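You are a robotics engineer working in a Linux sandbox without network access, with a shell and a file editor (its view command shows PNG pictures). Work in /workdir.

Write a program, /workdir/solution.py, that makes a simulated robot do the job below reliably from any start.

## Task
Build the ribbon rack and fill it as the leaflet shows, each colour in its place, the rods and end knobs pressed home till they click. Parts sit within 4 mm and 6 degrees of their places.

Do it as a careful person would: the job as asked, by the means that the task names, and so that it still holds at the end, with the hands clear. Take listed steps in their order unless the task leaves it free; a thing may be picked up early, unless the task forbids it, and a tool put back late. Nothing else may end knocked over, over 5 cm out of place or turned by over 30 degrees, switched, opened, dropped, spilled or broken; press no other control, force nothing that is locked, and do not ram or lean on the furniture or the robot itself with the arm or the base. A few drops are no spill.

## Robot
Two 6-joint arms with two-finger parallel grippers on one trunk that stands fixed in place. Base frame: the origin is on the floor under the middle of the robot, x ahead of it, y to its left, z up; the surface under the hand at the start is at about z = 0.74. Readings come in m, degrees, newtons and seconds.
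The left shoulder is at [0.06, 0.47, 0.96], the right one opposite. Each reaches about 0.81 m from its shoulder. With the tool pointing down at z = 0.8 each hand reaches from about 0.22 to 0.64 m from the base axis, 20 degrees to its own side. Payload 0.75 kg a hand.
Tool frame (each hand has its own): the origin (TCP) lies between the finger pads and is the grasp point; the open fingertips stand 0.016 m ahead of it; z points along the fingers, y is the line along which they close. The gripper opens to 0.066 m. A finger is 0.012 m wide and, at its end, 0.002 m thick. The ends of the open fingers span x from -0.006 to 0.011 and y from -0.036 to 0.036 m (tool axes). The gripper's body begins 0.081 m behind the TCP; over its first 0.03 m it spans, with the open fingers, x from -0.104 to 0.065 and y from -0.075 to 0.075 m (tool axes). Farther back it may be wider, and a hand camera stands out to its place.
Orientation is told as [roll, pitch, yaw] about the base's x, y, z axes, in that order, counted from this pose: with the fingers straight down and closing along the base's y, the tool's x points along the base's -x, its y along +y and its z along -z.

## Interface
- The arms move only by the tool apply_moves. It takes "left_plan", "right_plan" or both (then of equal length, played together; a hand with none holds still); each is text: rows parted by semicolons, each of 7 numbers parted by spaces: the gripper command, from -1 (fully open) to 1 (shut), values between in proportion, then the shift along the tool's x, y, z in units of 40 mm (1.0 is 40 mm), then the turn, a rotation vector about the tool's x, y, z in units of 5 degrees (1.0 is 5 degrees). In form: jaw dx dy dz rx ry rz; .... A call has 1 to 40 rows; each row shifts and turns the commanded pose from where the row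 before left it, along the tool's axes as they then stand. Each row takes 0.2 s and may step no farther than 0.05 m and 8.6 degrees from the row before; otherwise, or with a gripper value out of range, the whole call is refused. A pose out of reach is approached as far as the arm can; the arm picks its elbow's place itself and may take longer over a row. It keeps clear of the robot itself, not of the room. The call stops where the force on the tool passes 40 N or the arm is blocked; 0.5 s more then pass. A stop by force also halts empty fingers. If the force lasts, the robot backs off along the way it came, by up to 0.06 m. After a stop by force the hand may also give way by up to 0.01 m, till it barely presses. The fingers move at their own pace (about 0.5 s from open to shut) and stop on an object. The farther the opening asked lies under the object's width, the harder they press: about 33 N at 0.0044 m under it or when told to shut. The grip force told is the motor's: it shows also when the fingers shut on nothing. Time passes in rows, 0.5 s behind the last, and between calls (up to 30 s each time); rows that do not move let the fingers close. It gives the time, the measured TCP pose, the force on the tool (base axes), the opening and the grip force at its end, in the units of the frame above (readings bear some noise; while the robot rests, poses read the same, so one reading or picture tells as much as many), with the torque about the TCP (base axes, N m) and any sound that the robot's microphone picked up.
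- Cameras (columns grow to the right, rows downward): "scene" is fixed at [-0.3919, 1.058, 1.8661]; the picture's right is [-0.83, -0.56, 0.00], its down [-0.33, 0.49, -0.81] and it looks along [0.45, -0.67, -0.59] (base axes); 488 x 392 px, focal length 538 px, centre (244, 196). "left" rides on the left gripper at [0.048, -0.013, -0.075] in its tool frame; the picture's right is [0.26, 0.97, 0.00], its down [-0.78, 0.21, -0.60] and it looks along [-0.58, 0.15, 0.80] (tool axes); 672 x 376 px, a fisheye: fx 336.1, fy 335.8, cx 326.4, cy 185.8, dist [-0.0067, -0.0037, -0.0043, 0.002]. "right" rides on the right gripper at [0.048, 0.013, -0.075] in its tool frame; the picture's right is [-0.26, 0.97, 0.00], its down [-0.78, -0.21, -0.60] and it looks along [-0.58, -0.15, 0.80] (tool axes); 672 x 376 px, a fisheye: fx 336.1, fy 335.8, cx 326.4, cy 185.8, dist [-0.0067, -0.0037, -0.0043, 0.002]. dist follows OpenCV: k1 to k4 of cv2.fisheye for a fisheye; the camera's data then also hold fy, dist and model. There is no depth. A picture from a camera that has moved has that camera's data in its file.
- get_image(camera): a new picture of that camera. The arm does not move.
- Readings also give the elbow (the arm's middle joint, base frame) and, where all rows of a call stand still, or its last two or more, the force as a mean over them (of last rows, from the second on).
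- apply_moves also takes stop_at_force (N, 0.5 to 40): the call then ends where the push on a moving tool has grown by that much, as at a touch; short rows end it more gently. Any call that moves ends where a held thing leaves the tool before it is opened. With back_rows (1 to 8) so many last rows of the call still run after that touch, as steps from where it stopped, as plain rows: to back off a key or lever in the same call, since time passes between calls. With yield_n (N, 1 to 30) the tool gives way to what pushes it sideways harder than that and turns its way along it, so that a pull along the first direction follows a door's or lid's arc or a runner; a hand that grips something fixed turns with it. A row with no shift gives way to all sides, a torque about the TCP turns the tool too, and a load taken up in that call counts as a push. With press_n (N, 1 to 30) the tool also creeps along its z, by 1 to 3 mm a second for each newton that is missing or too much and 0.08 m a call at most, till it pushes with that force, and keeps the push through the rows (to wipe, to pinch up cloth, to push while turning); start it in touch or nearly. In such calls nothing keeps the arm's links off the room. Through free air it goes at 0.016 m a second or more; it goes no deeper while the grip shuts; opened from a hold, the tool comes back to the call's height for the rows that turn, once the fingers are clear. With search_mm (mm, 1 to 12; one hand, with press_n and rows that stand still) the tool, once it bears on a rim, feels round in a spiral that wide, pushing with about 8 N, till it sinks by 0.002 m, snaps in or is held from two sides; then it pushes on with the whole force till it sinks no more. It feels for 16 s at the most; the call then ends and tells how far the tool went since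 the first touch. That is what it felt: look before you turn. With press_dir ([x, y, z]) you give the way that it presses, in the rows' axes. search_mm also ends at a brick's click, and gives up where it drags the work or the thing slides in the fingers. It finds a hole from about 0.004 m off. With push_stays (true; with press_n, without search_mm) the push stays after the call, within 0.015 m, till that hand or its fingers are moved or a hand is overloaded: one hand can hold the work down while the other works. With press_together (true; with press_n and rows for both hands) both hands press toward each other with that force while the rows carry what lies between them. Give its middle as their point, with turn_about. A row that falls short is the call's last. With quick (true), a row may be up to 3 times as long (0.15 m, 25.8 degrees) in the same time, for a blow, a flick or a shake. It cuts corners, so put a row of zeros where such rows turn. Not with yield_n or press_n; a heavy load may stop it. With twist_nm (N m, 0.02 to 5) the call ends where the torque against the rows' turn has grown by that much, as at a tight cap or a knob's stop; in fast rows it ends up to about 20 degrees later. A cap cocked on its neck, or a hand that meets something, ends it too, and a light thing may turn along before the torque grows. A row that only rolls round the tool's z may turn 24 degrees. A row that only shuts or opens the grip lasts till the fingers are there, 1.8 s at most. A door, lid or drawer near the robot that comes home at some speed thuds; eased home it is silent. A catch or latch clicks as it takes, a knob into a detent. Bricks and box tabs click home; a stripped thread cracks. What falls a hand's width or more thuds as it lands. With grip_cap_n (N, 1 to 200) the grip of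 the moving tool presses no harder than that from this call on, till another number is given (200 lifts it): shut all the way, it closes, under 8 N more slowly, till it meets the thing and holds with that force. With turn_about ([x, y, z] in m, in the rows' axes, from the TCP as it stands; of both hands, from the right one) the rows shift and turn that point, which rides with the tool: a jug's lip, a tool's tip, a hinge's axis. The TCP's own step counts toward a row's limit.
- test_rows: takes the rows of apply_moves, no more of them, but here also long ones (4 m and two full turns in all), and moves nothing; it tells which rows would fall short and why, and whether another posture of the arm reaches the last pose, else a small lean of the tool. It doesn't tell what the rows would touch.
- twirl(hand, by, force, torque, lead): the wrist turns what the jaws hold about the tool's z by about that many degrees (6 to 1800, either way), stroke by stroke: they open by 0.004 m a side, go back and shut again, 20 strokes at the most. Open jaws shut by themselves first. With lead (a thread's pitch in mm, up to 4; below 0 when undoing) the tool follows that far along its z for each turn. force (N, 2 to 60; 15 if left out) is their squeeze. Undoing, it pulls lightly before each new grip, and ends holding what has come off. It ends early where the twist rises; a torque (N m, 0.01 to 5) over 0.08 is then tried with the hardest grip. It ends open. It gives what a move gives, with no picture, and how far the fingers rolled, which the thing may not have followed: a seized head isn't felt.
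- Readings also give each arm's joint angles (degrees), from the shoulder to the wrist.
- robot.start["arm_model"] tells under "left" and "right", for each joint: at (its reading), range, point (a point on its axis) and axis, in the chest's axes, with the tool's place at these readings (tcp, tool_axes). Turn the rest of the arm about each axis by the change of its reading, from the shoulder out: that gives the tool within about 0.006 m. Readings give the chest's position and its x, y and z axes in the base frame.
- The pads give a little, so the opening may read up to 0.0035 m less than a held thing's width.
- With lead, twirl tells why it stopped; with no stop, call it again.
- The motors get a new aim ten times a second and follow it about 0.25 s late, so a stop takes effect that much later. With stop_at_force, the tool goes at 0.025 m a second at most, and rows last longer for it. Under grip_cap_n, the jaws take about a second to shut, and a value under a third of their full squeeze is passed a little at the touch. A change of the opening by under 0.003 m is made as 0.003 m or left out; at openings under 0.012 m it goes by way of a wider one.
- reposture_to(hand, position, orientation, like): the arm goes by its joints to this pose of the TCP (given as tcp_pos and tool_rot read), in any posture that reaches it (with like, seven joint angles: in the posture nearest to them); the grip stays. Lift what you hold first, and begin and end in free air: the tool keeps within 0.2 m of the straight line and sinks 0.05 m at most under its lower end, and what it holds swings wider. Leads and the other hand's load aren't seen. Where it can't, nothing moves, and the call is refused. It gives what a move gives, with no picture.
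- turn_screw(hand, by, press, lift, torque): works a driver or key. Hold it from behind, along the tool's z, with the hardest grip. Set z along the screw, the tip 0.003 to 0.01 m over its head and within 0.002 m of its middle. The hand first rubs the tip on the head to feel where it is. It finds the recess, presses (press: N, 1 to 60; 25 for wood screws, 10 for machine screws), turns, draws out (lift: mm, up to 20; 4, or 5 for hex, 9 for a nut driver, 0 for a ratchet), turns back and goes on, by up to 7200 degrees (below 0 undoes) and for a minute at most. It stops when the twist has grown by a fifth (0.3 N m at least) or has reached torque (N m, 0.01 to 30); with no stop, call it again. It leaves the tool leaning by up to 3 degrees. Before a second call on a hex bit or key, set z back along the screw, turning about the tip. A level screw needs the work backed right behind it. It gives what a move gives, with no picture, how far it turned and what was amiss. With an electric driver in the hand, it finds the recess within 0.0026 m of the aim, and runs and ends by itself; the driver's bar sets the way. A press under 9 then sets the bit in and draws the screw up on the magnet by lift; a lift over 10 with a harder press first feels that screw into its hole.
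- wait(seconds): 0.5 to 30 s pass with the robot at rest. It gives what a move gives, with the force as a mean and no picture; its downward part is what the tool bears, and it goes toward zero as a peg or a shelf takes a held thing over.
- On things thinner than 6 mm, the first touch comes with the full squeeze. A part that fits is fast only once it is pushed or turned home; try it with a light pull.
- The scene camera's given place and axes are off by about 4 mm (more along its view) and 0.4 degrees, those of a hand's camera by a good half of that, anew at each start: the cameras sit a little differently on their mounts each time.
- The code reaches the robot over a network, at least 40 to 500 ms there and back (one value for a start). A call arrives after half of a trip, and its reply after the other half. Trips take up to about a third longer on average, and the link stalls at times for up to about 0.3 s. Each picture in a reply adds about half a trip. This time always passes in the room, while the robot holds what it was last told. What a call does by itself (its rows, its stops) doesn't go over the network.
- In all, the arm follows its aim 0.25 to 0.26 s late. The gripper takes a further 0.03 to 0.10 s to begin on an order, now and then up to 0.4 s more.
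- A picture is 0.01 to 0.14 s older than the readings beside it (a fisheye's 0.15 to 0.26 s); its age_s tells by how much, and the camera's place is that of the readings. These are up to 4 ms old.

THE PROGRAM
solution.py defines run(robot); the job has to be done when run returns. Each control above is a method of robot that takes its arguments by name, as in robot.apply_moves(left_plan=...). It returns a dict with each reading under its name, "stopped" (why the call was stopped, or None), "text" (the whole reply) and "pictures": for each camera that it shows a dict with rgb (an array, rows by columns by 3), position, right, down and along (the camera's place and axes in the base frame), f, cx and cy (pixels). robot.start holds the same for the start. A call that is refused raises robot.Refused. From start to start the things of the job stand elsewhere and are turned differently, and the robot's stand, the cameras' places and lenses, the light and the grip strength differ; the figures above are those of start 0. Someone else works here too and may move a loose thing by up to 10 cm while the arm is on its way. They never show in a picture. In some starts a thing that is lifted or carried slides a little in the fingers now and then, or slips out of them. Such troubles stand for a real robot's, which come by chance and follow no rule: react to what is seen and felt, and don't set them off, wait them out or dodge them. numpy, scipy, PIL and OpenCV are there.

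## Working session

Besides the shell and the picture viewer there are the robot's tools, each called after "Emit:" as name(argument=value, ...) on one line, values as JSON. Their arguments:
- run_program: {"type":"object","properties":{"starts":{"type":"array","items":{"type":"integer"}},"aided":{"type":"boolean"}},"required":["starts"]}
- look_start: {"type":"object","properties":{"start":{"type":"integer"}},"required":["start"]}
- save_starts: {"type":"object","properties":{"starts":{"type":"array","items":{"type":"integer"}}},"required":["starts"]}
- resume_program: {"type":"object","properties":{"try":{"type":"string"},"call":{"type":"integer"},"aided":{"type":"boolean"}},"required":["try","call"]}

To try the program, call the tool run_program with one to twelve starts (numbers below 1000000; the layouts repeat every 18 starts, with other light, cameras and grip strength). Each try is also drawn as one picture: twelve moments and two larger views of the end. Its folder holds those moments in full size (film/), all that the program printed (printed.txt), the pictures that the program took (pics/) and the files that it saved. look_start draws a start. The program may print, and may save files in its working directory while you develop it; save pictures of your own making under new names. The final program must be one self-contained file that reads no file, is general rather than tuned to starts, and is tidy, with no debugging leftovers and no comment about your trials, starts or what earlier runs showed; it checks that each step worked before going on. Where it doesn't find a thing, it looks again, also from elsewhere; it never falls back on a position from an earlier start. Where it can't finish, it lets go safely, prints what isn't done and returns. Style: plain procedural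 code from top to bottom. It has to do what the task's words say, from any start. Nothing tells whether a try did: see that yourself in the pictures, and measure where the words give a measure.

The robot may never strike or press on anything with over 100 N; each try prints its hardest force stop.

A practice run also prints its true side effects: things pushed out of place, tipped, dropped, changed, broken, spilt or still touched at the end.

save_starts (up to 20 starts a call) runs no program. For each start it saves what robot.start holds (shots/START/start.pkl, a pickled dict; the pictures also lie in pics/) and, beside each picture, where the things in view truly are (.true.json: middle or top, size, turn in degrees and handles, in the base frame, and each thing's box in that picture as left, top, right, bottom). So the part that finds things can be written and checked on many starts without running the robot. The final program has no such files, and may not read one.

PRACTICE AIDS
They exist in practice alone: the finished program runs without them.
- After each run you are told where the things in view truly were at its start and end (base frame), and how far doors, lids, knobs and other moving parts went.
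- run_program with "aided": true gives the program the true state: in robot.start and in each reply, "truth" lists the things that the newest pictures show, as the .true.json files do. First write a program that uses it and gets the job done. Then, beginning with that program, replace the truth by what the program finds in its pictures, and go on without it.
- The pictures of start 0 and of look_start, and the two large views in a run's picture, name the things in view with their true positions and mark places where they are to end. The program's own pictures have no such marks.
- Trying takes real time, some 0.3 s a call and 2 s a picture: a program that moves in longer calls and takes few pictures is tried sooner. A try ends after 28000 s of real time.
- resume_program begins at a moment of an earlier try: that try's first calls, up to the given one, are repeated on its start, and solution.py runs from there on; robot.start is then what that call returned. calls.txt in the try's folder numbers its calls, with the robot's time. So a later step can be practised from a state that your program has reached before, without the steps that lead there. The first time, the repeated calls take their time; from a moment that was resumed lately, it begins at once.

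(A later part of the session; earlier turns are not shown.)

```bash
cd /workdir; for s in 243 245 249; do echo "--- $s"; sed -n '/== done knob 3/,$p' runs/027_start$s/log.txt | grep -E "step|seated|placed|TROUBLE|STOP|GIVEN|heard|see try" | sed 's/\] .*bar:/] bar:/' | cut -c1-130 | head -24; done; echo; grep -B12 -A8 -m1 "TROUBLE" runs/027_start247/log.txt | cut -c1-150
```

```text
--- 243
step left bar merit 0.54 G [  0.  55.   8. 121. 121. -13.] q [ 44.  18. 128.  12.  23. -27.]
step right bar merit 0.34 G [ -0. -61.   7. -98.  98.  45.] q [ 64.  14.  87. -28.  53.  13.]
TROUBLE bar the bar catches at its place
step right bar merit 1 G [ -1. -60.   6. -94.  91.  49.] q [ 26. -24. 120.  -1.  74.   6.]
step left bar merit 0.9 G [  0.  57.   8. 114. 114. -24.] q [  37.   28.   84.   59.   72. -105.]
step left bar merit 1 G [   0.  -57.    6. -114.  114.   24.] q [  36.   28.   85.   59.   71. -105.]
step right bar merit 0.35 G [  0.  61.   7.  98.  98. -45.] q [60. 12. 85. -0. 62. -0.]
TROUBLE bar the bar catches at its place
  #973 l see try base 1 [408. -28. 768.  -0.   0.  -3.] mat:41/1.00 tray:64/1.00 base:116/0.78 up:91/1.00 knob2:9/0.67 knob3:9/0.7
  #975 r see try base 1 [408. -28. 768.  -0.   0.  -3.] bar:45/0.80 up:24/0.92 knob1:20/1.00 s1:16/0.94 s2:3/0.67 s7:18/1.00 s8:19
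step right bar merit 1 G [ -1. -60.   7. -98.  95.  45.] q [ 44.   6.  92.   3.  75. -23.]
TROUBLE bar the bar does not line up with its place
  #1007 l see try base 1 [408. -28. 768.  -0.   0.  -3.] mat:41/1.00 tray:65/1.00 base:117/0.77 up:91/0.98 knob2:9/0.67 knob3:9/0.
  #1009 r see try base 1 [408. -28. 768.  -0.   0.  -3.] bar:45/0.81 up:23/0.87 knob1:20/1.00 s1:16/0.94 s2:2/1.00 s7:18/0.94 s8:1
step right bar merit 1 G [ -0. -60.   7. -98.  95.  46.] q [ 45.   5.  93.   3.  75. -23.]
TROUBLE bar the bar catches at its place
  #1100 l see try base 1 [408. -28. 768.  -0.   0.  -3.] mat:41/1.00 tray:64/1.00 base:116/0.77 up:91/0.97 knob2:9/0.67 knob3:9/0.
  #1102 r see try base 1 [408. -28. 768.  -0.   0.  -3.] bar:46/0.83 up:24/0.92 knob1:20/0.95 s1:16/0.88 s2:3/1.00 s7:18/0.83 s8:1
step right bar merit 1 G [ -1. -66.   8. -96.  96.  47.] q [ 45.   6.  89.   2.  79. -22.]
TROUBLE bar the right hand has not got where it should
  #1113 l see try base 1 [408. -28. 768.  -0.   0.  -3.] mat:41/1.00 tray:65/1.00 base:115/0.80 up:91/1.00 knob2:9/0.67 knob3:9/0.
  #1115 r see try base 1 [408. -28. 768.  -0.   0.  -3.] bar:45/0.87 up:24/0.88 knob1:20/1.00 s1:16/0.94 s2:3/0.67 s7:18/0.78 s8:1
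step right bar merit 1 G [ -1. -67.   8. -97.  96.  47.] q [ 45.   6.  89.   2.  79. -22.]
TROUBLE bar the right hand has not got where it should
--- 245
step left bar merit 0.9 G [ -0. -58.   8. 127. 127.   0.] q [ 43.  31. 101.   1.  45.   2.]
step left bar merit 1 G [  -0.  -58.   10. -127. -127.   -0.] q [ 43.  26. 100.   1.  51.   1.]
step right bar merit 0.87 G [-11.  25.   0.  78.  54.  54.] q [49. 24. 72. 22. 62. 43.]
step right bar merit 1 G [ 10. -26.   0.  58. -84. -84.] q [49. 24. 71. 22. 62. 43.]
step left bar merit 0.9 G [  0.  55.   8. 121. 121. -13.] q [ 47.  20.  81.   9.  48. -87.]
TROUBLE bar there is no way to hold the bar for its place
step left bar merit 0.9 G [   0.  -54.    8.  127. -127.    0.] q [ -1.  32. 101.   1.  46.  -1.]
step left bar merit 1 G [   0.  -54.    7. -126.  127.    2.] q [ -1.  27. 101.   0.  51.  -1.]
step right bar merit 0.87 G [-10.  29.   0.  84.  39.  39.] q [41. 17. 98. 73. 43. -8.]
step right bar merit 1 G [  8. -27.  -0.  45. -98. -99.] q [42. 17. 97. 72. 43. -5.]
step left bar merit 0.9 G [  0.  54.   8. 127. 127.   0.] q [ 48.  19.  84.   8.  47. -65.]
TROUBLE bar there is no way to hold the bar for its place
  #647 r see try base 1 [395. -41. 768.   0.  -0.  -5.] bar:35/0.25 up:60/0.98 knob1:30/0.97 knob2:31/0.84 knob3:23/1.00 s1:19/0.9
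  #649 l see try base 1 [395. -41. 768.   0.  -0.  -5.] mat:57/1.00 tray:96/1.00 base:112/1.00 up:90/0.94 knob1:7/0.43 knob2:7/0.4
  #653 l see try bar 6 [703. 478. 773.   1.  -2.  92.] bar:104/0.92
step left bar merit 0.71 G [  0.  57.   8. 114. 114. -24.] q [ 0. 45. 79. -6. 32.  6.]
step right bar merit 0.43 G [  -0.  -59.    8. -106.  106.   35.] q [  44.   15.   90.   35.   53. -101.]
TROUBLE bar the bar catches at its place
  #755 l see try base 1 [396. -40. 768.   0.  -0.  -6.] mat:34/1.00 tray:73/1.00 base:126/0.82 up:89/0.97 knob2:8/0.75 knob3:9/0.8
  #757 r see try base 1 [396. -40. 768.   0.  -0.  -6.] bar:44/0.90 up:14/1.00 knob1:20/0.95 s1:13/1.00 s3:3/0.67 s7:17/1.00 s8:18
step right bar merit 1 G [  -0.  -53.    3. -103.  101.   36.] q [ 45.   2.  97.   3.  74. -23.]
TROUBLE bar the bar catches at its place
  #833 l see try base 1 [396. -39. 768.   0.  -0.  -6.] mat:33/1.00 tray:73/1.00 base:121/0.82 up:88/0.98 knob2:8/0.75 knob3:9/0.8
  #835 r see try base 1 [396. -39. 768.   0.  -0.  -6.] bar:45/0.92 up:14/1.00 knob1:20/0.90 s1:13/1.00 s3:3/0.67 s4:7/1.00 s5:5/0
--- 249
step left bar merit 0.19 G [  0.  57.   8. 114. 114. -24.] q [ 63.  25. 119. -32.  16.  54.]
step right bar merit 0.23 G [ -0. -61.   7. -98.  98.  45.] q [60. 12. 85. -0. 62.  0.]
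   seated bar [-0.3  2.7  9.2  1.5 -0.3  0.5]
TROUBLE bar the bar stops short of its place
step right bar merit 1 G [ -0. -62.   5. -93.  90.  49.] q [ 25. -25. 120.  -1.  74.   5.]
step left bar merit 0.9 G [  0.  57.   8. 114. 114. -24.] q [  37.   28.   85.   60.   72. -105.]
step left bar merit 1 G [   0.  -57.    7. -115.  114.   24.] q [  36.   29.   86.   62.   72. -107.]
step right bar merit 0.25 G [  0.  61.   7.  98.  98. -45.] q [60. 12. 84. -0. 62.  0.]
   seated bar [-0.8  5.7  9.   1.8 -0.4  0.5]
TROUBLE bar the bar stops short of its place
  #782 l see try base 1 [ 403. -105.  768.    0.   -0.   -6.] mat:80/1.00 tray:66/1.00 base:132/0.80 up:90/0.96 knob2:8/0.75 knob3
  #784 r see try base 1 [ 403. -105.  768.    0.   -0.   -6.] bar:36/0.69 up:22/0.91 knob1:20/1.00 s1:15/1.00 s4:5/0.80 s7:18/0.94
step right bar merit 1 G [ -0. -62.   2. -95.  88.  49.] q [ 38.  -6. 106.   4.  72. -24.]
step left bar merit 0.9 G [  0.  57.   8. 114. 114. -24.] q [  37.   29.   84.   60.   72. -106.]
step left bar merit 1 G [  -0.  -57.    7. -114.  114.   25.] q [  36.   27.   86.   62.   71. -107.]
step right bar merit 0.24 G [  0.  61.   7.  98.  98. -45.] q [60. 12. 85. -0. 62.  1.]
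   seated bar [-0.  -0.2 -0.2  0.2  0.2 -0. ]
   placed bar 46/0.96 [ 0.4  0.2  0.2 -0.   0.3  0.1] base [ 403.1 -104.2  768.1    0.    -0.1   -6.1]

  #339 r t527 n9 at [441. -45. 845.] err [ 0.7 -0.7 -0.6 -0.2 -0.   0.1] F [-7.3, -7.6, -0.7] gap 53.8 g 32.9
  #340 r see tray:92/0.99 base:25/0.96 rod2:42/0.99 rod3:28/0.86 s1:64/0.92 s2:33/1.00 s5:81/0.99 s6:1/1.00 s7:49/0.92 s8:2/0.50 s9:14/0.71 s11:34/1.0
   entered spool 5 8 6.3 [  0.6 -49.1  -0.9   0.4  -0.1   0.1]
  #341 r t530 n7 at [442.   2. 845.] err [-0.1 -1.  -1.9 -0.  -0.1  0.1] F [0.7, 0.1, 0.4] gap 53.8 g 33.2
   seated spool 5 [-0.  -1.  -1.9 -0.  -0.1  0.1]
  #342 r t531 n0 at [441.   1. 839.] err  F [1.8, 2.2, 0.6] gap 64.7 g 0.0
  #343 r t533 n4 at [433.  -1. 897.] err [ 0.2 -2.   9.5  0.9 -0.7  0.4] F [5.1, 6.5, -1.1] gap 64.7 g 0.1
  #344 r see f-1:77/0.84 tray:95/0.99 base:126/0.99 up:76/0.97 rod1:11/0.93 rod2:52/0.95 rod3:49/1.00 s1:52/0.90 s2:6/0.50 s3:48/0.62 s4:22/0.86 s5:34
   placed spool 5 34/0.68 [-0.3 -0.4 -1.8 -0.6  0.   0.1] base [425.9 -21.4 768.1   0.   -0.1  -2.3]
== done spool 5 call 344
step right spool 4 merit 0.65 G [   2.   -6.    9. -100.  107.   52.] q [ -12.   31.  121.   51.   60. -135.]
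  #345 r t536 n32 at [432.  -1. 899.] err [  47.3  444.    70.     3.    67.2 -158.7] F [6.0, 7.1, -1.0] gap 64.7 g 0.0
TROUBLE spool 4 the right hand has not got where it should
  #347 STOP stopped in row 12 (right hand): the force on the tool passed its limit at 40 N (the readings are from after the stop); the commanded pose 
TROUBLE spool 4 a move was stopped: stopped in row 12 (right hand): the force on the tool passed its limit at 40 N (the readings are from after the st
  #348 r t544 n15 at [ 298. -355. 1038.] err [-1.9  5.4  8.2 -0.  -0.9  0.6] F [4.6, 3.0, 1.7] gap 64.7 g 0.0
  #349 r t546 n6 at [ 326. -145. 1014.] err [ 0.8  0.5  2.4 -0.1 -0.  -0.1] F [-4.0, -4.8, -2.8] gap 64.7 g 0.0
  #350 r see mat:21/1.00 tray:87/0.06 base:94/0.80 up:58/0.97 rod1:7/0.95 rod2:13/0.82 rod3:36/0.94 knob2:6/1.00 knob3:12/0.97 s1:14/0.00 s2:13/0.77 s
  #351 r t548 n2 at [320. -98. 971.] err [-0.2  0.1 -0.2 -0.2 -0.1 -0.1] F [-2.8, -5.7, -0.9] gap 64.7 g 0.0
  #352 r see mat:16/1.00 tray:76/0.14 base:108/0.86 up:62/0.98 rod1:8/0.96 rod2:24/0.63 rod3:42/0.88 s1:42/0.00 s2:11/0.91 s3:19/0.95 s4:12/0.17 s5:31
  #353 r t550 n3 at [ 344. -123.  970.] err [-0.5  0.1 -0.7  0.1 -0.1 -0.2] F [3.9, 5.6, -0.1] gap 64.7 g 0.0
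```

```bash
cd /workdir/w; wc -l p*.py harness.py; cat p1_geom.py p2_shapes.py
```

```text
   154 p1_geom.py
   194 p2_shapes.py
   516 p3_filter.py
   262 p4_find.py
   200 p5_move.py
   166 p6_plan.py
   157 p7_grasp.py
   241 p8_job.py
   392 p9_main.py
    13 plot.py
    62 harness.py
  2357 total
"""Builds the ribbon rack with two arms and their hand cameras.

Every part has a shape model. Its edges are fitted to the hand pictures, and one Kalman filter keeps the
poses of the parts together with the errors of the arms' readings. All moves aim at the filter's poses.
Lengths are in metres (in mm where a table says so), angles in degrees. Poses are 4 x 4 matrices.
"""
import cv2
import numpy as np
from scipy.linalg import block_diag
from scipy.optimize import linear_sum_assignment
from scipy.spatial import ConvexHull

MM = 0.001
DEG = np.pi / 180
X, Y, Z = np.eye(3)
HANDS = ("left", "right")
OTHER = {"left": "right", "right": "left"}
TABLE = 0.74


# ---------------------------------------------------------------- poses

def unit(v):
    return np.asarray(v, float) / (np.linalg.norm(v) + 1e-12)


def skew(v):
    return np.array([[0, -v[2], v[1]], [v[2], 0, -v[0]], [-v[1], v[0], 0]])


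def rotation(vector):
    return cv2.Rodrigues(np.array(vector, float))[0]


def turn(axis, degrees):
    return rotation(unit(axis) * degrees * DEG)


def rotation_vector(R):
    sine = np.array([R[2, 1] - R[1, 2], R[0, 2] - R[2, 0], R[1, 0] - R[0, 1]]) / 2
    angle = np.arctan2(np.linalg.norm(sine), (np.trace(R) - 1) / 2)
    return unit(sine) * angle if angle < 3 else cv2.Rodrigues(np.array(R, float))[0].ravel()


def swing(a, b):
    """The least rotation that takes direction a to direction b."""
    axis = np.cross(a, b)
    return rotation(unit(axis) * np.arctan2(np.linalg.norm(axis), np.dot(a, b)))


def pose(R=None, p=(0, 0, 0)):
    T = np.eye(4)
    T[:3, 3] = p
    if R is not None:
        T[:3, :3] = R
    return T


def shift(x, y, z):
    return pose(None, np.array([x, y, z]) * MM)


def moved(T, step):
    return pose(T[:3, :3], T[:3, 3] + step)


def inverse(T):
    return pose(T[:3, :3].T, -T[:3, :3].T @ T[:3, 3])


def apply(T, points):
    return np.asarray(points) @ T[:3, :3].T + T[:3, 3]


def from_twist(twist):
    return pose(rotation(twist[3:]), twist[:3])


def to_twist(T):
    return np.r_[T[:3, 3], rotation_vector(T[:3, :3])]


def adjoint(T):
    A = np.zeros((6, 6))
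    A[:3, :3] = A[3:, 3:] = T[:3, :3]
    A[:3, 3:] = skew(T[:3, 3]) @ T[:3, :3]
    return A


def blend(A, B, part):
    R = A[:3, :3] @ rotation(rotation_vector(A[:3, :3].T @ B[:3, :3]) * part)
    return pose(R, A[:3, 3] + (B[:3, 3] - A[:3, 3]) * part)


def apart(A, B):
    """Distance and angle between two poses."""
    twist = to_twist(inverse(A) @ B)
    return np.linalg.norm(twist[:3]), np.linalg.norm(twist[3:]) / DEG


def heading(T):
    return np.arctan2(T[1, 0], T[0, 0]) / DEG


def wrap(degrees):
    return (degrees + 180) % 360 - 180


# ---------------------------------------------------------------- the arms' kinematics

SIDE = {"left": -1, "right": 1}
UPPER_ARM, FOREARM, HAND_LENGTH, ARM_BEND = 0.3059, 0.3, 0.1997, 78.77
FLANGE = np.array([[0, 0, 1.0], [0, 1, 0], [-1, 0, 0]])
DOWN = np.diag([-1.0, 1, -1])


def shoulder(hand):
    return np.array([0.06, -0.47 * SIDE[hand], 0.96])


def links(hand, q):
    """The tool's pose, and a point and the axis of each joint."""
    s = SIDE[hand]
    waist = turn(Z, s * q[0])
    elbow = shoulder(hand) + waist @ turn(Y, q[1] - ARM_BEND) @ X * UPPER_ARM
    forearm = waist @ turn(Y, q[1] + q[2] - 90)
    wrist = elbow + forearm[:, 0] * FOREARM
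    rolled = forearm @ turn(X, s * q[3])
    R = rolled @ turn(Y, q[4]) @ turn(X, s * q[5]) @ FLANGE
    points = np.array([shoulder(hand), shoulder(hand), elbow, wrist, wrist, wrist])
    axes = np.array([s * Z, waist[:, 1], waist[:, 1], s * forearm[:, 0], rolled[:, 1], s * R[:, 2]])
    return pose(R, wrist + R[:, 2] * HAND_LENGTH), points, axes


def joints_for(hand, T):
    """The joint angles for a tool pose, with the elbow up and the wrist bent down."""
    s = SIDE[hand]
    wrist = T[:3, 3] - T[:3, 2] * HAND_LENGTH - shoulder(hand)
    rise = np.arcsin(wrist[2] / np.linalg.norm(wrist)) / DEG
    d = np.clip(np.linalg.norm(wrist), 0.05, UPPER_ARM + FOREARM - 1e-5)
    upper = np.arccos((UPPER_ARM ** 2 + d * d - FOREARM ** 2) / (2 * UPPER_ARM * d)) / DEG
    lower = np.arccos((FOREARM ** 2 + d * d - UPPER_ARM ** 2) / (2 * FOREARM * d)) / DEG
    waist = np.arctan2(wrist[1], wrist[0]) / DEG
    lift = ARM_BEND - rise - upper
    bend = 90 - lift - rise + lower
    M = (turn(Z, waist) @ turn(Y, lift + bend - 90)).T @ T[:3, :3] @ FLANGE.T
    return np.array([s * waist, lift, bend, s * np.arctan2(M[1, 0], -M[2, 0]) / DEG,
                     np.arccos(np.clip(M[0, 0], -1, 1)) / DEG, s * np.arctan2(M[0, 1], M[0, 2]) / DEG])


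def ease(hand, T):
    """How many degrees the nearest joint is from a limit or a singular posture; below 0, out of reach."""
    q = joints_for(hand, T)
    return min(68 - q[1], q[2] - 26, 150 - q[2], 120 - abs(q[3]), q[4] - 12, 118 - q[4], 168 - abs(q[5]))


# ---------------------------------------------------------------- shapes (given in mm)
# The rack's frame lies in the middle of the base's top: x along the slot toward the upright's tall end,
# y along the rods toward the upright. Every part has these axes when it is in its place.

OUTLINE, CREASE, HOLLOW = 0, 1, 2      # an edge shows only against the background, always, or as a dark hole's rim
FAINT = 3                              # an outline in front of something of the same colour


def edge_points(points, along, face_a, face_b, kind, spacing):
    count = len(points)
    index = np.arange(count) - count // 2
    rank = np.where(index == 0, 16, np.minimum(index & -index, 16))
    columns = [points * MM] + [np.broadcast_to(v, (count, 3)) for v in (along, face_a, face_b)]
    return np.column_stack(columns + [np.full(count, kind), rank * spacing * MM, np.zeros(count)])


def straight_edge(a, b, face_a, face_b, kind, margin=2.0):
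    length = np.linalg.norm(np.subtract(b, a))
    steps = np.arange(margin, length - margin + 0.01, 1.5)
    steps += (length - margin - steps[-1]) / 2
    along = unit(np.subtract(b, a))
    return edge_points(a + steps[:, None] * along, along, face_a, face_b, kind, 1.5)


def round_edge(centre, face, radius, kind):
    count = 16 if radius < 6 else 32 if radius < 15 else 96
    angles = np.arange(count)[:, None] * 2 * np.pi / count
    across = unit(np.cross(face, [0.3, 0.5, 0.8]))
    out = across * np.cos(angles) + np.cross(face, across) * np.sin(angles)
    wall = -out if kind == HOLLOW else out
    return edge_points(centre + radius * out, np.cross(face, out), face, wall, kind, 2 * np.pi * radius / count)


def prism(outline, axis, low, high, kinds=(OUTLINE, CREASE, OUTLINE), margin=2.0):
    """A convex outline drawn out along an axis. kinds: those of the low, high and side edges, or None."""
    outline = np.array(outline, float)
    runs = np.roll(outline, -1, 0) - outline
    normals = np.insert([unit([v, -u]) for u, v in runs], axis, 0, axis=1)
    up = np.eye(3)[axis]
    lows, highs = np.insert(outline, axis, low, axis=1), np.insert(outline, axis, high, axis=1)
    edges = []
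    for i, normal in enumerate(normals):
        j = (i + 1) % len(normals)
        for kind, a, b, face in zip(kinds, (lows[i], highs[i], lows[j]), (lows[j], highs[j], highs[j]),
                                    (-up, up, normals[j])):
            if kind is not None:
                edges.append(straight_edge(a, b, normal, face, kind, margin))
    corners = np.vstack([lows, highs]) * MM
    planes = np.vstack([normals, -up, up])
    return {"corners": corners, "planes": planes, "offsets": (corners @ planes.T).max(0), "edges": edges}


def block(xs, ys, zs, kinds=(None, None, None), margin=2.0):
    return prism([(xs[0], ys[0]), (xs[1], ys[0]), (xs[1], ys[1]), (xs[0], ys[1])], 2, *zs, kinds, margin)


def drum(centre, axis, low, high, radius, rims=(None, None), sides=True):
    """A cylinder. rims: the kinds of its low and high rims, or None."""
    centre = np.array(centre, float)
    ends = [centre + axis * low, centre + axis * high]
    edges = [round_edge(end, face, radius, kind) for end, face, kind in zip(ends, (-axis, axis), rims)
             if kind is not None]
    corners = np.vstack([round_edge(end, axis, radius, CREASE)[::1 if radius < 6 else 2 if radius < 15 else 4, :3]
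                         for end in ends])
    return {"corners": corners, "start": ends[0] * MM, "axis": axis, "length": (high - low) * MM,
            "radius": radius * MM, "sides": sides, "edges": edges}


def hull(corners):
    """The convex body round some corners."""
    corners = np.array(corners, float) * MM
    planes = np.unique(ConvexHull(corners).equations.round(6), axis=0)
    return {"corners": corners, "planes": planes[:, :3], "offsets": -planes[:, 3], "edges": []}


def shape(colour, solids, marks=(), rounding=0):
    """marks: edges that belong to no solid; rounding: the radius of the first solid's edges."""
    for solid in solids:
        solid["centre"] = (solid["corners"].min(0) + solid["corners"].max(0)) / 2
        solid["reach"] = np.linalg.norm(solid["corners"] - solid["centre"], axis=1).max() * 1.02
    for rows in solids[0]["edges"]:
        rows[:, 14] = rounding * MM
    edges = [rows for solid in solids for rows in solid["edges"]] + list(marks)
    return {"colour": colour, "solids": solids, "edges": np.vstack(edges + [np.zeros((0, 15))])}


SLOT_X, SLOT_Y, SLOT_HALF = 15.4, 74.75, 9.1
BASE_SIZE, FEET = (120, 110, 28), 2.5
BAR_X, BAR_Y, BAR_LEGS = -105.0, -9.9, 50.0
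BAR_SHOULDER, BAR_FOOT = 21.0, 33.0
UPRIGHT_HALF, TENON = 8.85, 22.3
ROD_HOLES = [(-72.0, 42.0), (0.0, 76.9), (72.0, 111.7)]
ROD_ENDS = [111.0, 92.7, 74.3]
PEG, COLLAR, TIP = 12.0, 7.5, 9.8
SPOOL_WIDTH, SPOOL_RADIUS = 18.0, 28.0
KNOB_HALF, KNOB_RADIUS = 9.0, 12.95


def base_shape():
    x, y, height = BASE_SIZE
    rim = np.array([(-45.9, 64.7, 0), (74.0, 64.7, 0), (74.0, 84.6, 0), (-45.9, 84.6, 0)])
    marks = [straight_edge(rim[i], rim[(i + 1) % 4], Z, wall, HOLLOW) for i, wall in enumerate((Y, -X, -Y, X))]
    marks += [round_edge([BAR_X, BAR_Y + s * BAR_LEGS, -0.5], Z, 3.2, HOLLOW) for s in (-1, 1)]
    return shape("beech", [block((-x, x), (-y, y), (FEET - height, 0), (OUTLINE, CREASE, None), 6)], marks)


def upright_shape():
    plate = prism([(-99.7, 0), (99.7, 0), (99.7, 141.2), (50.7, 141.2), (-99.7, 69.6)], 1, -UPRIGHT_HALF, UPRIGHT_HALF,
                  (CREASE, CREASE, OUTLINE))
    plate["edges"] = [rows[(rows[:, 2] > 0) | (abs(rows[:, 0]) > 61 * MM)] for rows in plate["edges"]]
    tenon = block((-59.8, 59.8), (-UPRIGHT_HALF, UPRIGHT_HALF), (-TENON, 0), (OUTLINE, None, OUTLINE))
    holes = [round_edge([x, -UPRIGHT_HALF, z], -Y, 5.0, HOLLOW) for x, z in ROD_HOLES]
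    return shape("walnut", [plate, tenon], holes)


def rod_shape(end):
    return shape("beech", [drum((0, 0, 0), Y, 0, PEG, 5.0, (None, OUTLINE)),
                           drum((0, 0, 0), Y, -COLLAR, 0, 10.95, (CREASE, CREASE)),
                           drum((0, 0, 0), Y, TIP - end, -COLLAR, 6.0, (OUTLINE, None)),
                           drum((0, 0, 0), Y, -end, TIP - end, 3.95, (CREASE, None))])


def knob_shape():
    return shape("walnut", [drum((0, 0, 0), Y, -KNOB_HALF, KNOB_HALF, KNOB_RADIUS, (OUTLINE, OUTLINE))],
                 [round_edge([0, KNOB_HALF, 0], Y, 4.15, HOLLOW)], 2.1)


def spool_shape(colour):
    half = SPOOL_WIDTH / 2
    return shape(colour, [drum((0, 0, 0), Y, -half, half, SPOOL_RADIUS, (CREASE, CREASE), False)],
                 [round_edge([0, s * half, 0], s * Y, 7.9, HOLLOW) for s in (-1, 1)])


def bar_shape():
    beam = block((-6.9, 6.9), (-63.8, 63.8), (-7.1, 7.1), (OUTLINE, OUTLINE, OUTLINE), 3)
    legs = [drum((0, s * BAR_LEGS, 0), Z, -BAR_SHOULDER, -7, 5.9, (OUTLINE, None)) for s in (-1, 1)]
    pegs = [drum((0, s * BAR_LEGS, 0), Z, 0.5 - BAR_FOOT, -BAR_SHOULDER, 2.9, (OUTLINE, None)) for s in (-1, 1)]
    return shape("walnut", [beam] + legs + pegs, rounding=2.8)


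ROD_HOMES = [(119.7 - 52.1 * k, -66.3, 22.3) for k in range(3)]
KNOB_HOMES = [(-45.3, -75.9 - 55.2 * k, 19.4) for k in range(3)]
BAR_HOME = (-112.3, -121.3, 41.0)


def mat_shape():
    cradles = [block((x - 10.5, x + 10.5), (y - s - 3.5, y - s + 3.5), (6, 20))
               for (x, y, _), end in zip(ROD_HOMES, ROD_ENDS) for s in (17, end - 19)]
    cradles += [block((x - 14, x + 14), (y - 7, y + 7), (6, 10)) for x, y, _ in KNOB_HOMES]
    return shape("felt", [block((-150, 150), (-221.5, 28.5), (0, 6), (None, OUTLINE, None), 4),
                          block((-56, 56), (-16, 16), (6, 24.5)), block((-127, -99), (-184, -58), (6, 18.5))] + cradles)


def tray_shape():
    rails = [block((x + s * 23 - 3.5, x + s * 23 + 3.5), (-112, 112), (6, 13)) for x in (-98, 0, 98) for s in (-1, 1)]
    return shape("plywood", [block((-150, 150), (-120, 120), (1.1, 6), (OUTLINE, OUTLINE, None), 4)] + rails)


def stand_shape():
    """The room that the leaflet's stand takes, from the middle between the mat and the tray."""
    return shape(None, [hull([(x, y, z) for x, z in ((165, 0), (400, 0), (400, 330), (350, 330)) for y in (-250, 250)])])


def slab_shape():
    """The slab on which the robot's arms stand."""
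    return shape(None, [block((-250, 185), (-600, 600), (770, 831))])


FINGER_OUTLINE = [[(9.5, 0, 15.7), (-1.4, 0, 15.7), (-11.7, 2.9, -12), (-23.3, 6.1, -45)],
                  [(8.4, 2.4, 15.5), (13.1, 12.5, -8), (18.6, 24.1, -35)]]
FINGER_BODY = [[(9.5, 0, 15.7), (-1.4, 0, 15.7), (8.4, 2.4, 15.7), (-1, 2.4, 15.7), (13.1, 12.5, -8), (-10, 12.5, -8),
                (19.5, 25, -37), (-21, 25, -37), (19.5, 5, -37), (-21, 5, -37)],
               [(x, y, z) for x, z in ((19.5, -37), (26.5, -43), (28, -52), (22, -85), (-25, -85), (-31, -50),
                                       (-21, -37)) for y in (5.5, 28)]]


def finger_shape(side, outlined):
    """A finger with its inner face at y = 0; outlined: with the edges that the hand's own camera sees."""
    mirror = np.array([1, side, 1])
    marks = []
    for line in FINGER_OUTLINE if outlined else []:
        line = np.array(line) * mirror
        for a, b in zip(line, line[1:]):
            out = np.cross(b - a, a - [48, 0, -75])
            out = unit(out) * np.sign(out @ (a - mirror * [5, 6, -10]))
            marks.append(straight_edge(a, b, out, out, CREASE))
    return shape("finger", [hull(np.array(corners) * mirror) for corners in FINGER_BODY], marks)


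def hand_shape():
    return shape("finger", [block((-40, 30), (-75, 75), (-125, -81)), block((-110, -30), (-24, 24), (-135, -81)),
                            block((25, 65), (-25, 25), (-100, -72)), drum((0, 0, 0), Z, -230, -125, 36, sides=False)])
```

```bash
cd /workdir/w; cat p9_main.py
```

```text
# ---------------------------------------------------------------- picking parts up

places = {}      # for each part, in the leaflet's order: what it goes on, its pose there, the way in, how many mm it goes in


def list_places():
    places.clear()
    places["upright"] = "base", shift(SLOT_X, SLOT_Y, 0.5), -Z, TENON
    for rod, (x, z) in zip(RODS, ROD_HOLES):
        places[rod] = "upright", shift(x, -UPRIGHT_HALF, z), Y, PEG
    for rod, end, colours in zip(RODS, ROD_ENDS, LEAFLET):
        for k, colour in enumerate(colours):
            name = next(name for name in SPOOLS if things[name]["shape"]["colour"] == colour and name not in places)
            face = COLLAR + 2 + SPOOL_WIDTH * k
            places[name] = rod, shift(0, -face - SPOOL_WIDTH / 2, 0), Y, end - face
    for rod, end, knob in zip(RODS, ROD_ENDS, KNOBS):
        places[knob] = rod, shift(0, -end, 0), Y, KNOB_HALF
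    places["bar"] = "base", shift(BAR_X, BAR_Y, BAR_SHOULDER), -Z, BAR_FOOT - BAR_SHOULDER


def place_of(name, out=0, aside=(0, 0, 0)):
    """A part's place in the room, some mm out along its way in."""
    parent, seat, way, _ = places[name]
    return where(parent) @ seat @ shift(*(aside - way * out))


def short_by(name):
    """How many mm a part still has to go in."""
    return -(inverse(place_of(name)) @ where(name))[:3, 3] @ places[name][2] / MM


def aim_at(hand, name, out, aside=(0, 0, 0)):
    return place_of(name, out, aside) @ on(name, hand)


def check_hold(hand, name, also=()):
    """Looks how a part lies in the fingers."""
    unsettle(name, 1.5, 1.5)
    view = look(hand, [name, *also])
    if not seen(view, name, 0.6, 8):
        raise Trouble(f"the {name} does not lie in the fingers as it did")
    return view


def let_go(hand, back=50):
    arms[hand]["weight"] = 0
    grip(hand, min(OPEN, arms[hand]["gap"] + RELEASE + MM), 2)
    move(hand, where(hand) @ shift(0, 0, -back), 15)


def close_in(hand, name, way, counted):
    """From before a grasp: looks, moves in, shuts the fingers and lets the part ride on the hand."""
    G, planned = way["grasp"], where(name)
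    for back in (24, 0):
        unsettle(root(name), 1.5, 0.5)
        view = look(hand, [name])
        distance, angle = apart(planned, where(name))
        if not seen(view, name, 0.6, 8) or distance > 0.015 or angle > 15:
            raise Trouble(f"the {name} is not where it was")
        move(hand, where(name) @ G @ shift(0, 0, -back), 20 if back else 10)
    grip(hand, 0, 4)
    if abs(arms[hand]["gap"] - way["width"] + MM) > 3 * MM:
        grip(hand, way["opening"])
        move(hand, where(hand) @ shift(0, 0, -50), 15)
        raise Trouble(f"the {name} is not between the fingers")
    unsettle(root(name), 1.5, 0.5)
    off = to_twist(on(hand, name) @ G) * [1, 0, 1, 0, 1, 0]
    A = adjoint(counted)
    put(name, hand, from_twist(off) @ inverse(counted), A @ spread([1, 0.15, 1], [0.4, 1.5, 0.4]) @ A.T)
    arms[hand]["weight"] = 2.5 * (name == "upright")


def take(hand, name, way, counted, meet):
    """One step of a plan: a hand takes a part from where it lies, or from the other hand at a meeting pose."""
    other, before = OTHER[hand], way["grasp"] @ shift(0, 0, -65)
    log("step", hand, name, "merit", round(way["merit"], 2), "G", tw(way["grasp"]).round(), "q", joints_for(hand, (where(name) if meet is None else meet) @ way["grasp"]).round())
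    if things[name]["parent"] == hand:
        put(name, hand, inverse(counted), adjoint(counted) @ spread(1, 1) @ adjoint(counted).T)
    elif meet is None:
        clear_way(hand, where(name) @ way["grasp"])
        travel({hand: where(name) @ before}, {hand: way["opening"]})
        close_in(hand, name, way, counted)
        move(hand, raised(hand, where(hand), where(hand)[2, 3] + 0.04), 12)
    else:
        travel({hand: meet @ before}, {hand: way["opening"]})
        travel({other: meet @ on(name, other)})
        check_hold(other, name)
        close_in(hand, name, way, counted)
        let_go(other)


def fetch(name, hands):
    """Gets a part into one of these hands, held so that it can be put in its place. Gives that hand."""
    for _ in range(3):
        steps, ready = plan_carry(name, place_of(name), hands)
        for hand, way, counted, meet in steps:
            take(hand, name, way, counted, meet)
        if ready:
            return hand
        check_hold(hand, name)
    put_down(hand)
    raise Trouble(f"there is no way to hold the {name} for its place")


# ---------------------------------------------------------------- putting parts in

NUDGES = [(0, 0), (0, 0), (-1.2, 0), (0, -1.2), (0, 1.2), (1.2, 0)]
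PRESSED = RODS + KNOBS


def look_at_rack(hand, also=()):
    view = look(hand, ["base", *also])
    if agreement(view["marks"], "base")[1] < 0.65:
        raise Trouble("the rack is not where it was")
    return view


def post_watcher(hand, name):
    """Brings the other hand to where it sees a held part's place from the side."""
    parent, seat, _, depth = places[name]
    other, tools = OTHER[hand], [aim_at(hand, name, out) for out in (0, depth + 35, depth + 70)]
    spot, distance, azimuth = place_of(name)[:3, 3], 0.2, 0
    if parent == "base":
        spot, distance, azimuth = apply(where("base"), seat[:3, 3] * [1, 1, 0]), 0.25, 75 * SIDE[other]
    T = plan_gaze(other, spot, distance, heading(where("base")) + azimuth, 55, tools)
    clear_way(other, T)
    travel({other: T}, {other: OPEN})
    unsettle("base", 1.5, 0.5)
    look_at_rack(other)


def watch(hand, name):
    """Looks at a held part and at the rack; both hands do, unless it is a spool."""
    unsettle("base", 1, 0.3)
    if name != "upright":
        relax("upright", places["upright"][1], 0.75, spread([0.3, 0.3, 0.2], [0.8, 0.1, 0.25]))
    parent = places[name][0]
    if parent in RODS:
        relax(parent, places[parent][1], 0.75, spread([0.15, 0.3, 0.15], [0.6, 0, 0.6]))
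    if name not in SPOOLS:
        unsettle(name, 1, 1)
        look_at_rack(OTHER[hand], [name])
    if agreement(check_hold(hand, name, ["base"])["marks"], "base")[1] < 0.65:
        raise Trouble("the rack is not where it was")


def line_up(hand, name, out, aside):
    for _ in range(4):
        move(hand, aim_at(hand, name, out, aside), 10)
        watch(hand, name)
        distance, angle = apart(where(hand), aim_at(hand, name, out, aside))
        if distance < 3.5 * MM and angle < 2.5:
            return
    raise Trouble(f"the {name} does not line up with its place")


def wiggle(hand, name):
    """Works a part that has caught some mm further in. The arm gives more in some directions than in others,
    so it has to aim to one side to push straight; it circles about that aim."""
    T, way = place_of(name), places[name][2]
    J = joint_twists(hand, joints_for(hand, where(hand)))
    J = T[:3, :3].T @ (J[:3] - skew(T[:3, 3]) @ J[3:])
    give = J @ (way @ J / STIFFNESS)
    aside = give / (give @ way) - way
    aside *= min(4, 3.5 / np.linalg.norm(aside))
    circles = [turn(way, angle) @ unit(aside) * 1.5 for angle in range(0, 720, 60)]
    drive({hand: [aim_at(hand, name, short_by(name) - 4, aside + off) for off in circles + [0, -aside / 3]]}, free=False)
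    watch(hand, name)
    log("   wiggled", name, aside.round(1), tw(inverse(place_of(name)) @ where(name)).round(1))


def enter(hand, name):
    """Brings a held part past the rim at which it could catch. Rods and knobs come in a little high and near,
    as the arm slides downward and outward when they touch."""
    _, _, way, depth = places[name]
    rim = depth - TIP * (name in SPOOLS)
    for u, v in NUDGES:
        aside = u * X + v * np.cross(X, way) + (name in PRESSED) * np.array([-0.5, 0, 0.8])
        line_up(hand, name, depth + 7, aside)
        log("   lined up", name, tw(inverse(place_of(name, depth + 7, aside)) @ where(name)).round(1), "hold", tw(on(hand, name)).round(1))
        for deep, enough in ((8, 4),) if name in SPOOLS else ((4.5, 1.5), (8.5, 4.5)):
            move(hand, aim_at(hand, name, rim - deep, aside * (deep < 8.5)), 3, free=False)
            watch(hand, name)
            log("   entered", name, deep, round(rim - short_by(name), 1), tw(inverse(place_of(name)) @ where(name)).round(1))
            if short_by(name) > rim - enough - 1:
                wiggle(hand, name)
            if short_by(name) > rim - enough:
                break
        else:
            return
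        back_out(hand, name)
    raise Trouble(f"the {name} catches at its place")


def back_out(hand, name):
    way = place_of(name)[:3, :3] @ places[name][2]
    move(hand, moved(where(hand), -way * (places[name][3] + 14 - short_by(name)) * MM), 5, free=False)


def brace_at(off):
    return where("upright") @ shift(0, off, 0) @ world["brace"]


def steady(name, G):
    """Sets the left hand's shut fingertips behind the upright, in line with a part that the right hand will
    press with its tool at G."""
    parent, seat = places[name][:2]
    world["brace"] = plan_brace((seat if parent == "upright" else places[parent][1])[:3, 3], place_of(name) @ G)
    log("   brace", tw(world["brace"]).round())
    travel({"left": brace_at(30)}, {"left": 0})
    for off in (7, 1):
        unsettle("base", 1.5, 0.5)
        look_at_rack("left")
        move("left", brace_at(off), 10, free=off > 1)


def press(name, G, most):
    """Presses a rod or a knob home against the left hand, harder and harder, till it clicks."""
    axis = where("upright")[:3, 1]
    try:
        for force in range(4, most + 1, 4):
            if world["clicked"]:
                break
            push_with("left", -axis * (force + 4), apply(where("left"), [0.004, 0, 0.0157]))
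            push_with("right", axis * force, place_of(name)[:3, 3])
            drive({"left": [brace_at(0)], "right": [place_of(name) @ G]}, free=False)
            log("   push", force, "short", tw(inverse(place_of(name)) @ where("right") @ inverse(G)).round(1))
    except Trouble as trouble:
        print(f"{name}: {trouble}")
    for hand in HANDS:
        push_with(hand)
    drive({"left": [brace_at(2)], "right": [where("right")]}, free=False)
    things[name]["fast"] = world["clicked"]


def shove(name):
    """Presses a knob that sits on its rod home with the right hand's shut fingertips."""
    ways = [style((0, -KNOB_HALF - 6, 0), 90, lean, 11, 0, 0, play=0) for lean in (35, 45, 55)]
    G = max(grasp_options("right", name, place_of(name, -5), ways), key=lambda way: way["merit"])["grasp"]
    world["clicked"] = False
    steady(name, G)
    travel({"right": place_of(name, 25) @ G}, {"right": 0})
    for out in (9, 3):
        unsettle("base", 1.5, 0.5)
        look_at_rack("right")
        move("right", place_of(name, out) @ G, 8, free=out > 3)
    press(name, G, 32)
    move("right", place_of(name, 25) @ G, 10, free=False)


def insert(name):
    """Takes a part to its place, puts it in and lets go."""
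    parent, seat, _, depth = places[name]
    hand = fetch(name, HANDS if parent == "base" else ["right"])
    mark("held " + name)
    if name in SPOOLS:
        clear_way(hand, aim_at(hand, name, 0))
    else:
        post_watcher(hand, name)
    travel({hand: aim_at(hand, name, depth + 35)})
    watch(hand, name)
    world["clicked"] = False
    try:
        enter(hand, name)
        if name in PRESSED:
            steady(name, on(name, hand))
            press(name, on(name, hand), 32 if name in RODS else 12)
            if name in RODS and not things[name]["fast"]:
                raise Trouble(f"the {name} has not clicked")
        else:
            move(hand, aim_at(hand, name, -2.5 * (parent == "base")), 8 if name in SPOOLS else 4, free=False)
            log("   seated", name, tw(inverse(place_of(name)) @ where(name)).round(1))
            if short_by(name) > (3 if name in SPOOLS else 1.5):
                wiggle(hand, name)
            if short_by(name) > 3:
                raise Trouble(f"the {name} stops short of its place")
    except Trouble:
        if held_by(hand) and short_by(name) < depth + 5:
            back_out(hand, name)
        raise
    if name in SPOOLS:
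        put(name, parent, seat @ shift(0, 0, -1.8), spread([0.3, 1, 0.2], [1, 0, 1]))
    else:
        put(name, parent, seat, spread([0.3, 1, 0.3], 1) if name in PRESSED else spread(1, 1))
    let_go(hand)
    unsettle("base", 1.5, 0.5)
    view = look_at_rack(hand)
    log("   placed", name, "%d/%.2f" % support(view["marks"].get(name, NO_MARKS)), tw(inverse(place_of(name)) @ where(name)).round(1), "base", tw(where("base")).round(1))
    if not seen(view, name, 0.6, 8) or not in_place(name):
        raise Trouble(f"the {name} is not seen in its place")


def in_place(name):
    """Whether a part lies in its place, as far as is known."""
    T = inverse(place_of(name)) @ where(name)
    tilt = np.arccos(min(1, abs(T[1, 1]))) / DEG
    return not lost(name) and root(name) == "base" and np.linalg.norm(T[:3, 3]) < 4.5 * MM and tilt < 6


def done(name):
    return in_place(name) and (name not in PRESSED or things[name].get("fast"))


def install(name):
    for attempt in range(6):
        try:
            if attempt:
                for hand in HANDS:
                    make_room(hand)
                locate("base")
                if attempt > 1:
                    compare_arms()
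                if things[name]["parent"] not in HANDS:
                    locate(name)
            if not in_place(name):
                insert(name)
            if name in KNOBS and not things[name].get("fast"):
                shove(name)
            if not done(name):
                raise Trouble(f"the {name} has not clicked")
            mark("done " + name)
            return
        except Trouble as trouble:
            print(f"{name}: {trouble}")
            log("TROUBLE", name, trouble)
    raise Trouble(f"the {name} would not go in")


# ---------------------------------------------------------------- the job

def put_down(hand):
    """Sets what a hand holds on a free spot of the table."""
    around, points = obstacles(hand), hand_points(hand, arms[hand]["gap"], True)
    poses = [tool_pose(world["middle"] + [x, y, 0], bearing(hand, world["middle"] + [x, y, 0]), 15)
             for x in np.arange(-0.14, 0.2, 0.04) for y in np.arange(-0.5, 0.51, 0.04)]
    poses = [moved(T, Z * (TABLE + 2 * MM - apply(T, points)[:, 2].min())) for T in poses]
    T = max(poses, key=lambda T: min(clearance(apply(T, points), around, 0.05, 0), ease(hand, T) / 200))
    clear_way(hand, T)
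    travel({hand: moved(T, Z * 0.03)})
    move(hand, T, 6, free=False)
    hand_over(held_by(hand), None)
    let_go(hand)


def inspect():
    """Looks at the rack from both sides. Gives the parts that are not in their places."""
    counts = {name: np.zeros(2) for name in places}
    for hand, azimuth in (("right", 50), ("left", -40)):
        make_room(OTHER[hand])
        travel({hand: plan_gaze(hand, apply(where("base"), [0, 0.02, 0.05]), 0.3, azimuth, 45)}, {hand: OPEN})
        unsettle("base", 1.5, 0.5)
        for name, marks in look_at_rack(hand)["marks"].items():
            points, share = support(marks)
            counts[name] = counts.get(name, 0) + np.array([points, points * share])
    log("   inspect", {name: counts[name].round() for name in places})
    return [name for name in places if not done(name) or counts[name][1] < 0.4 * counts[name][0] - 4]


def build():
    survey()
    list_places()
    mark("surveyed")
    place_base()
    mark("based")
    for name in places:
        install(name)


def run(robot):
    start_arms(robot)
    add_parts()
    job()


def job():
    try:
        build()
        wrong = inspect()
    except (Trouble, world["robot"].Refused) as trouble:
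        print(f"Given up: {trouble}.")
        log("GIVEN UP", trouble)
        wrong = [name for name in places if not done(name)] or ["the rack"]
    for hand in HANDS:
        try:
            if held_by(hand):
                put_down(hand)
            make_room(hand)
        except Trouble as trouble:
            print(f"{hand} hand: {trouble}")
    print("Not done: " + ", ".join(wrong) if wrong else "The rack is built and filled.")
```

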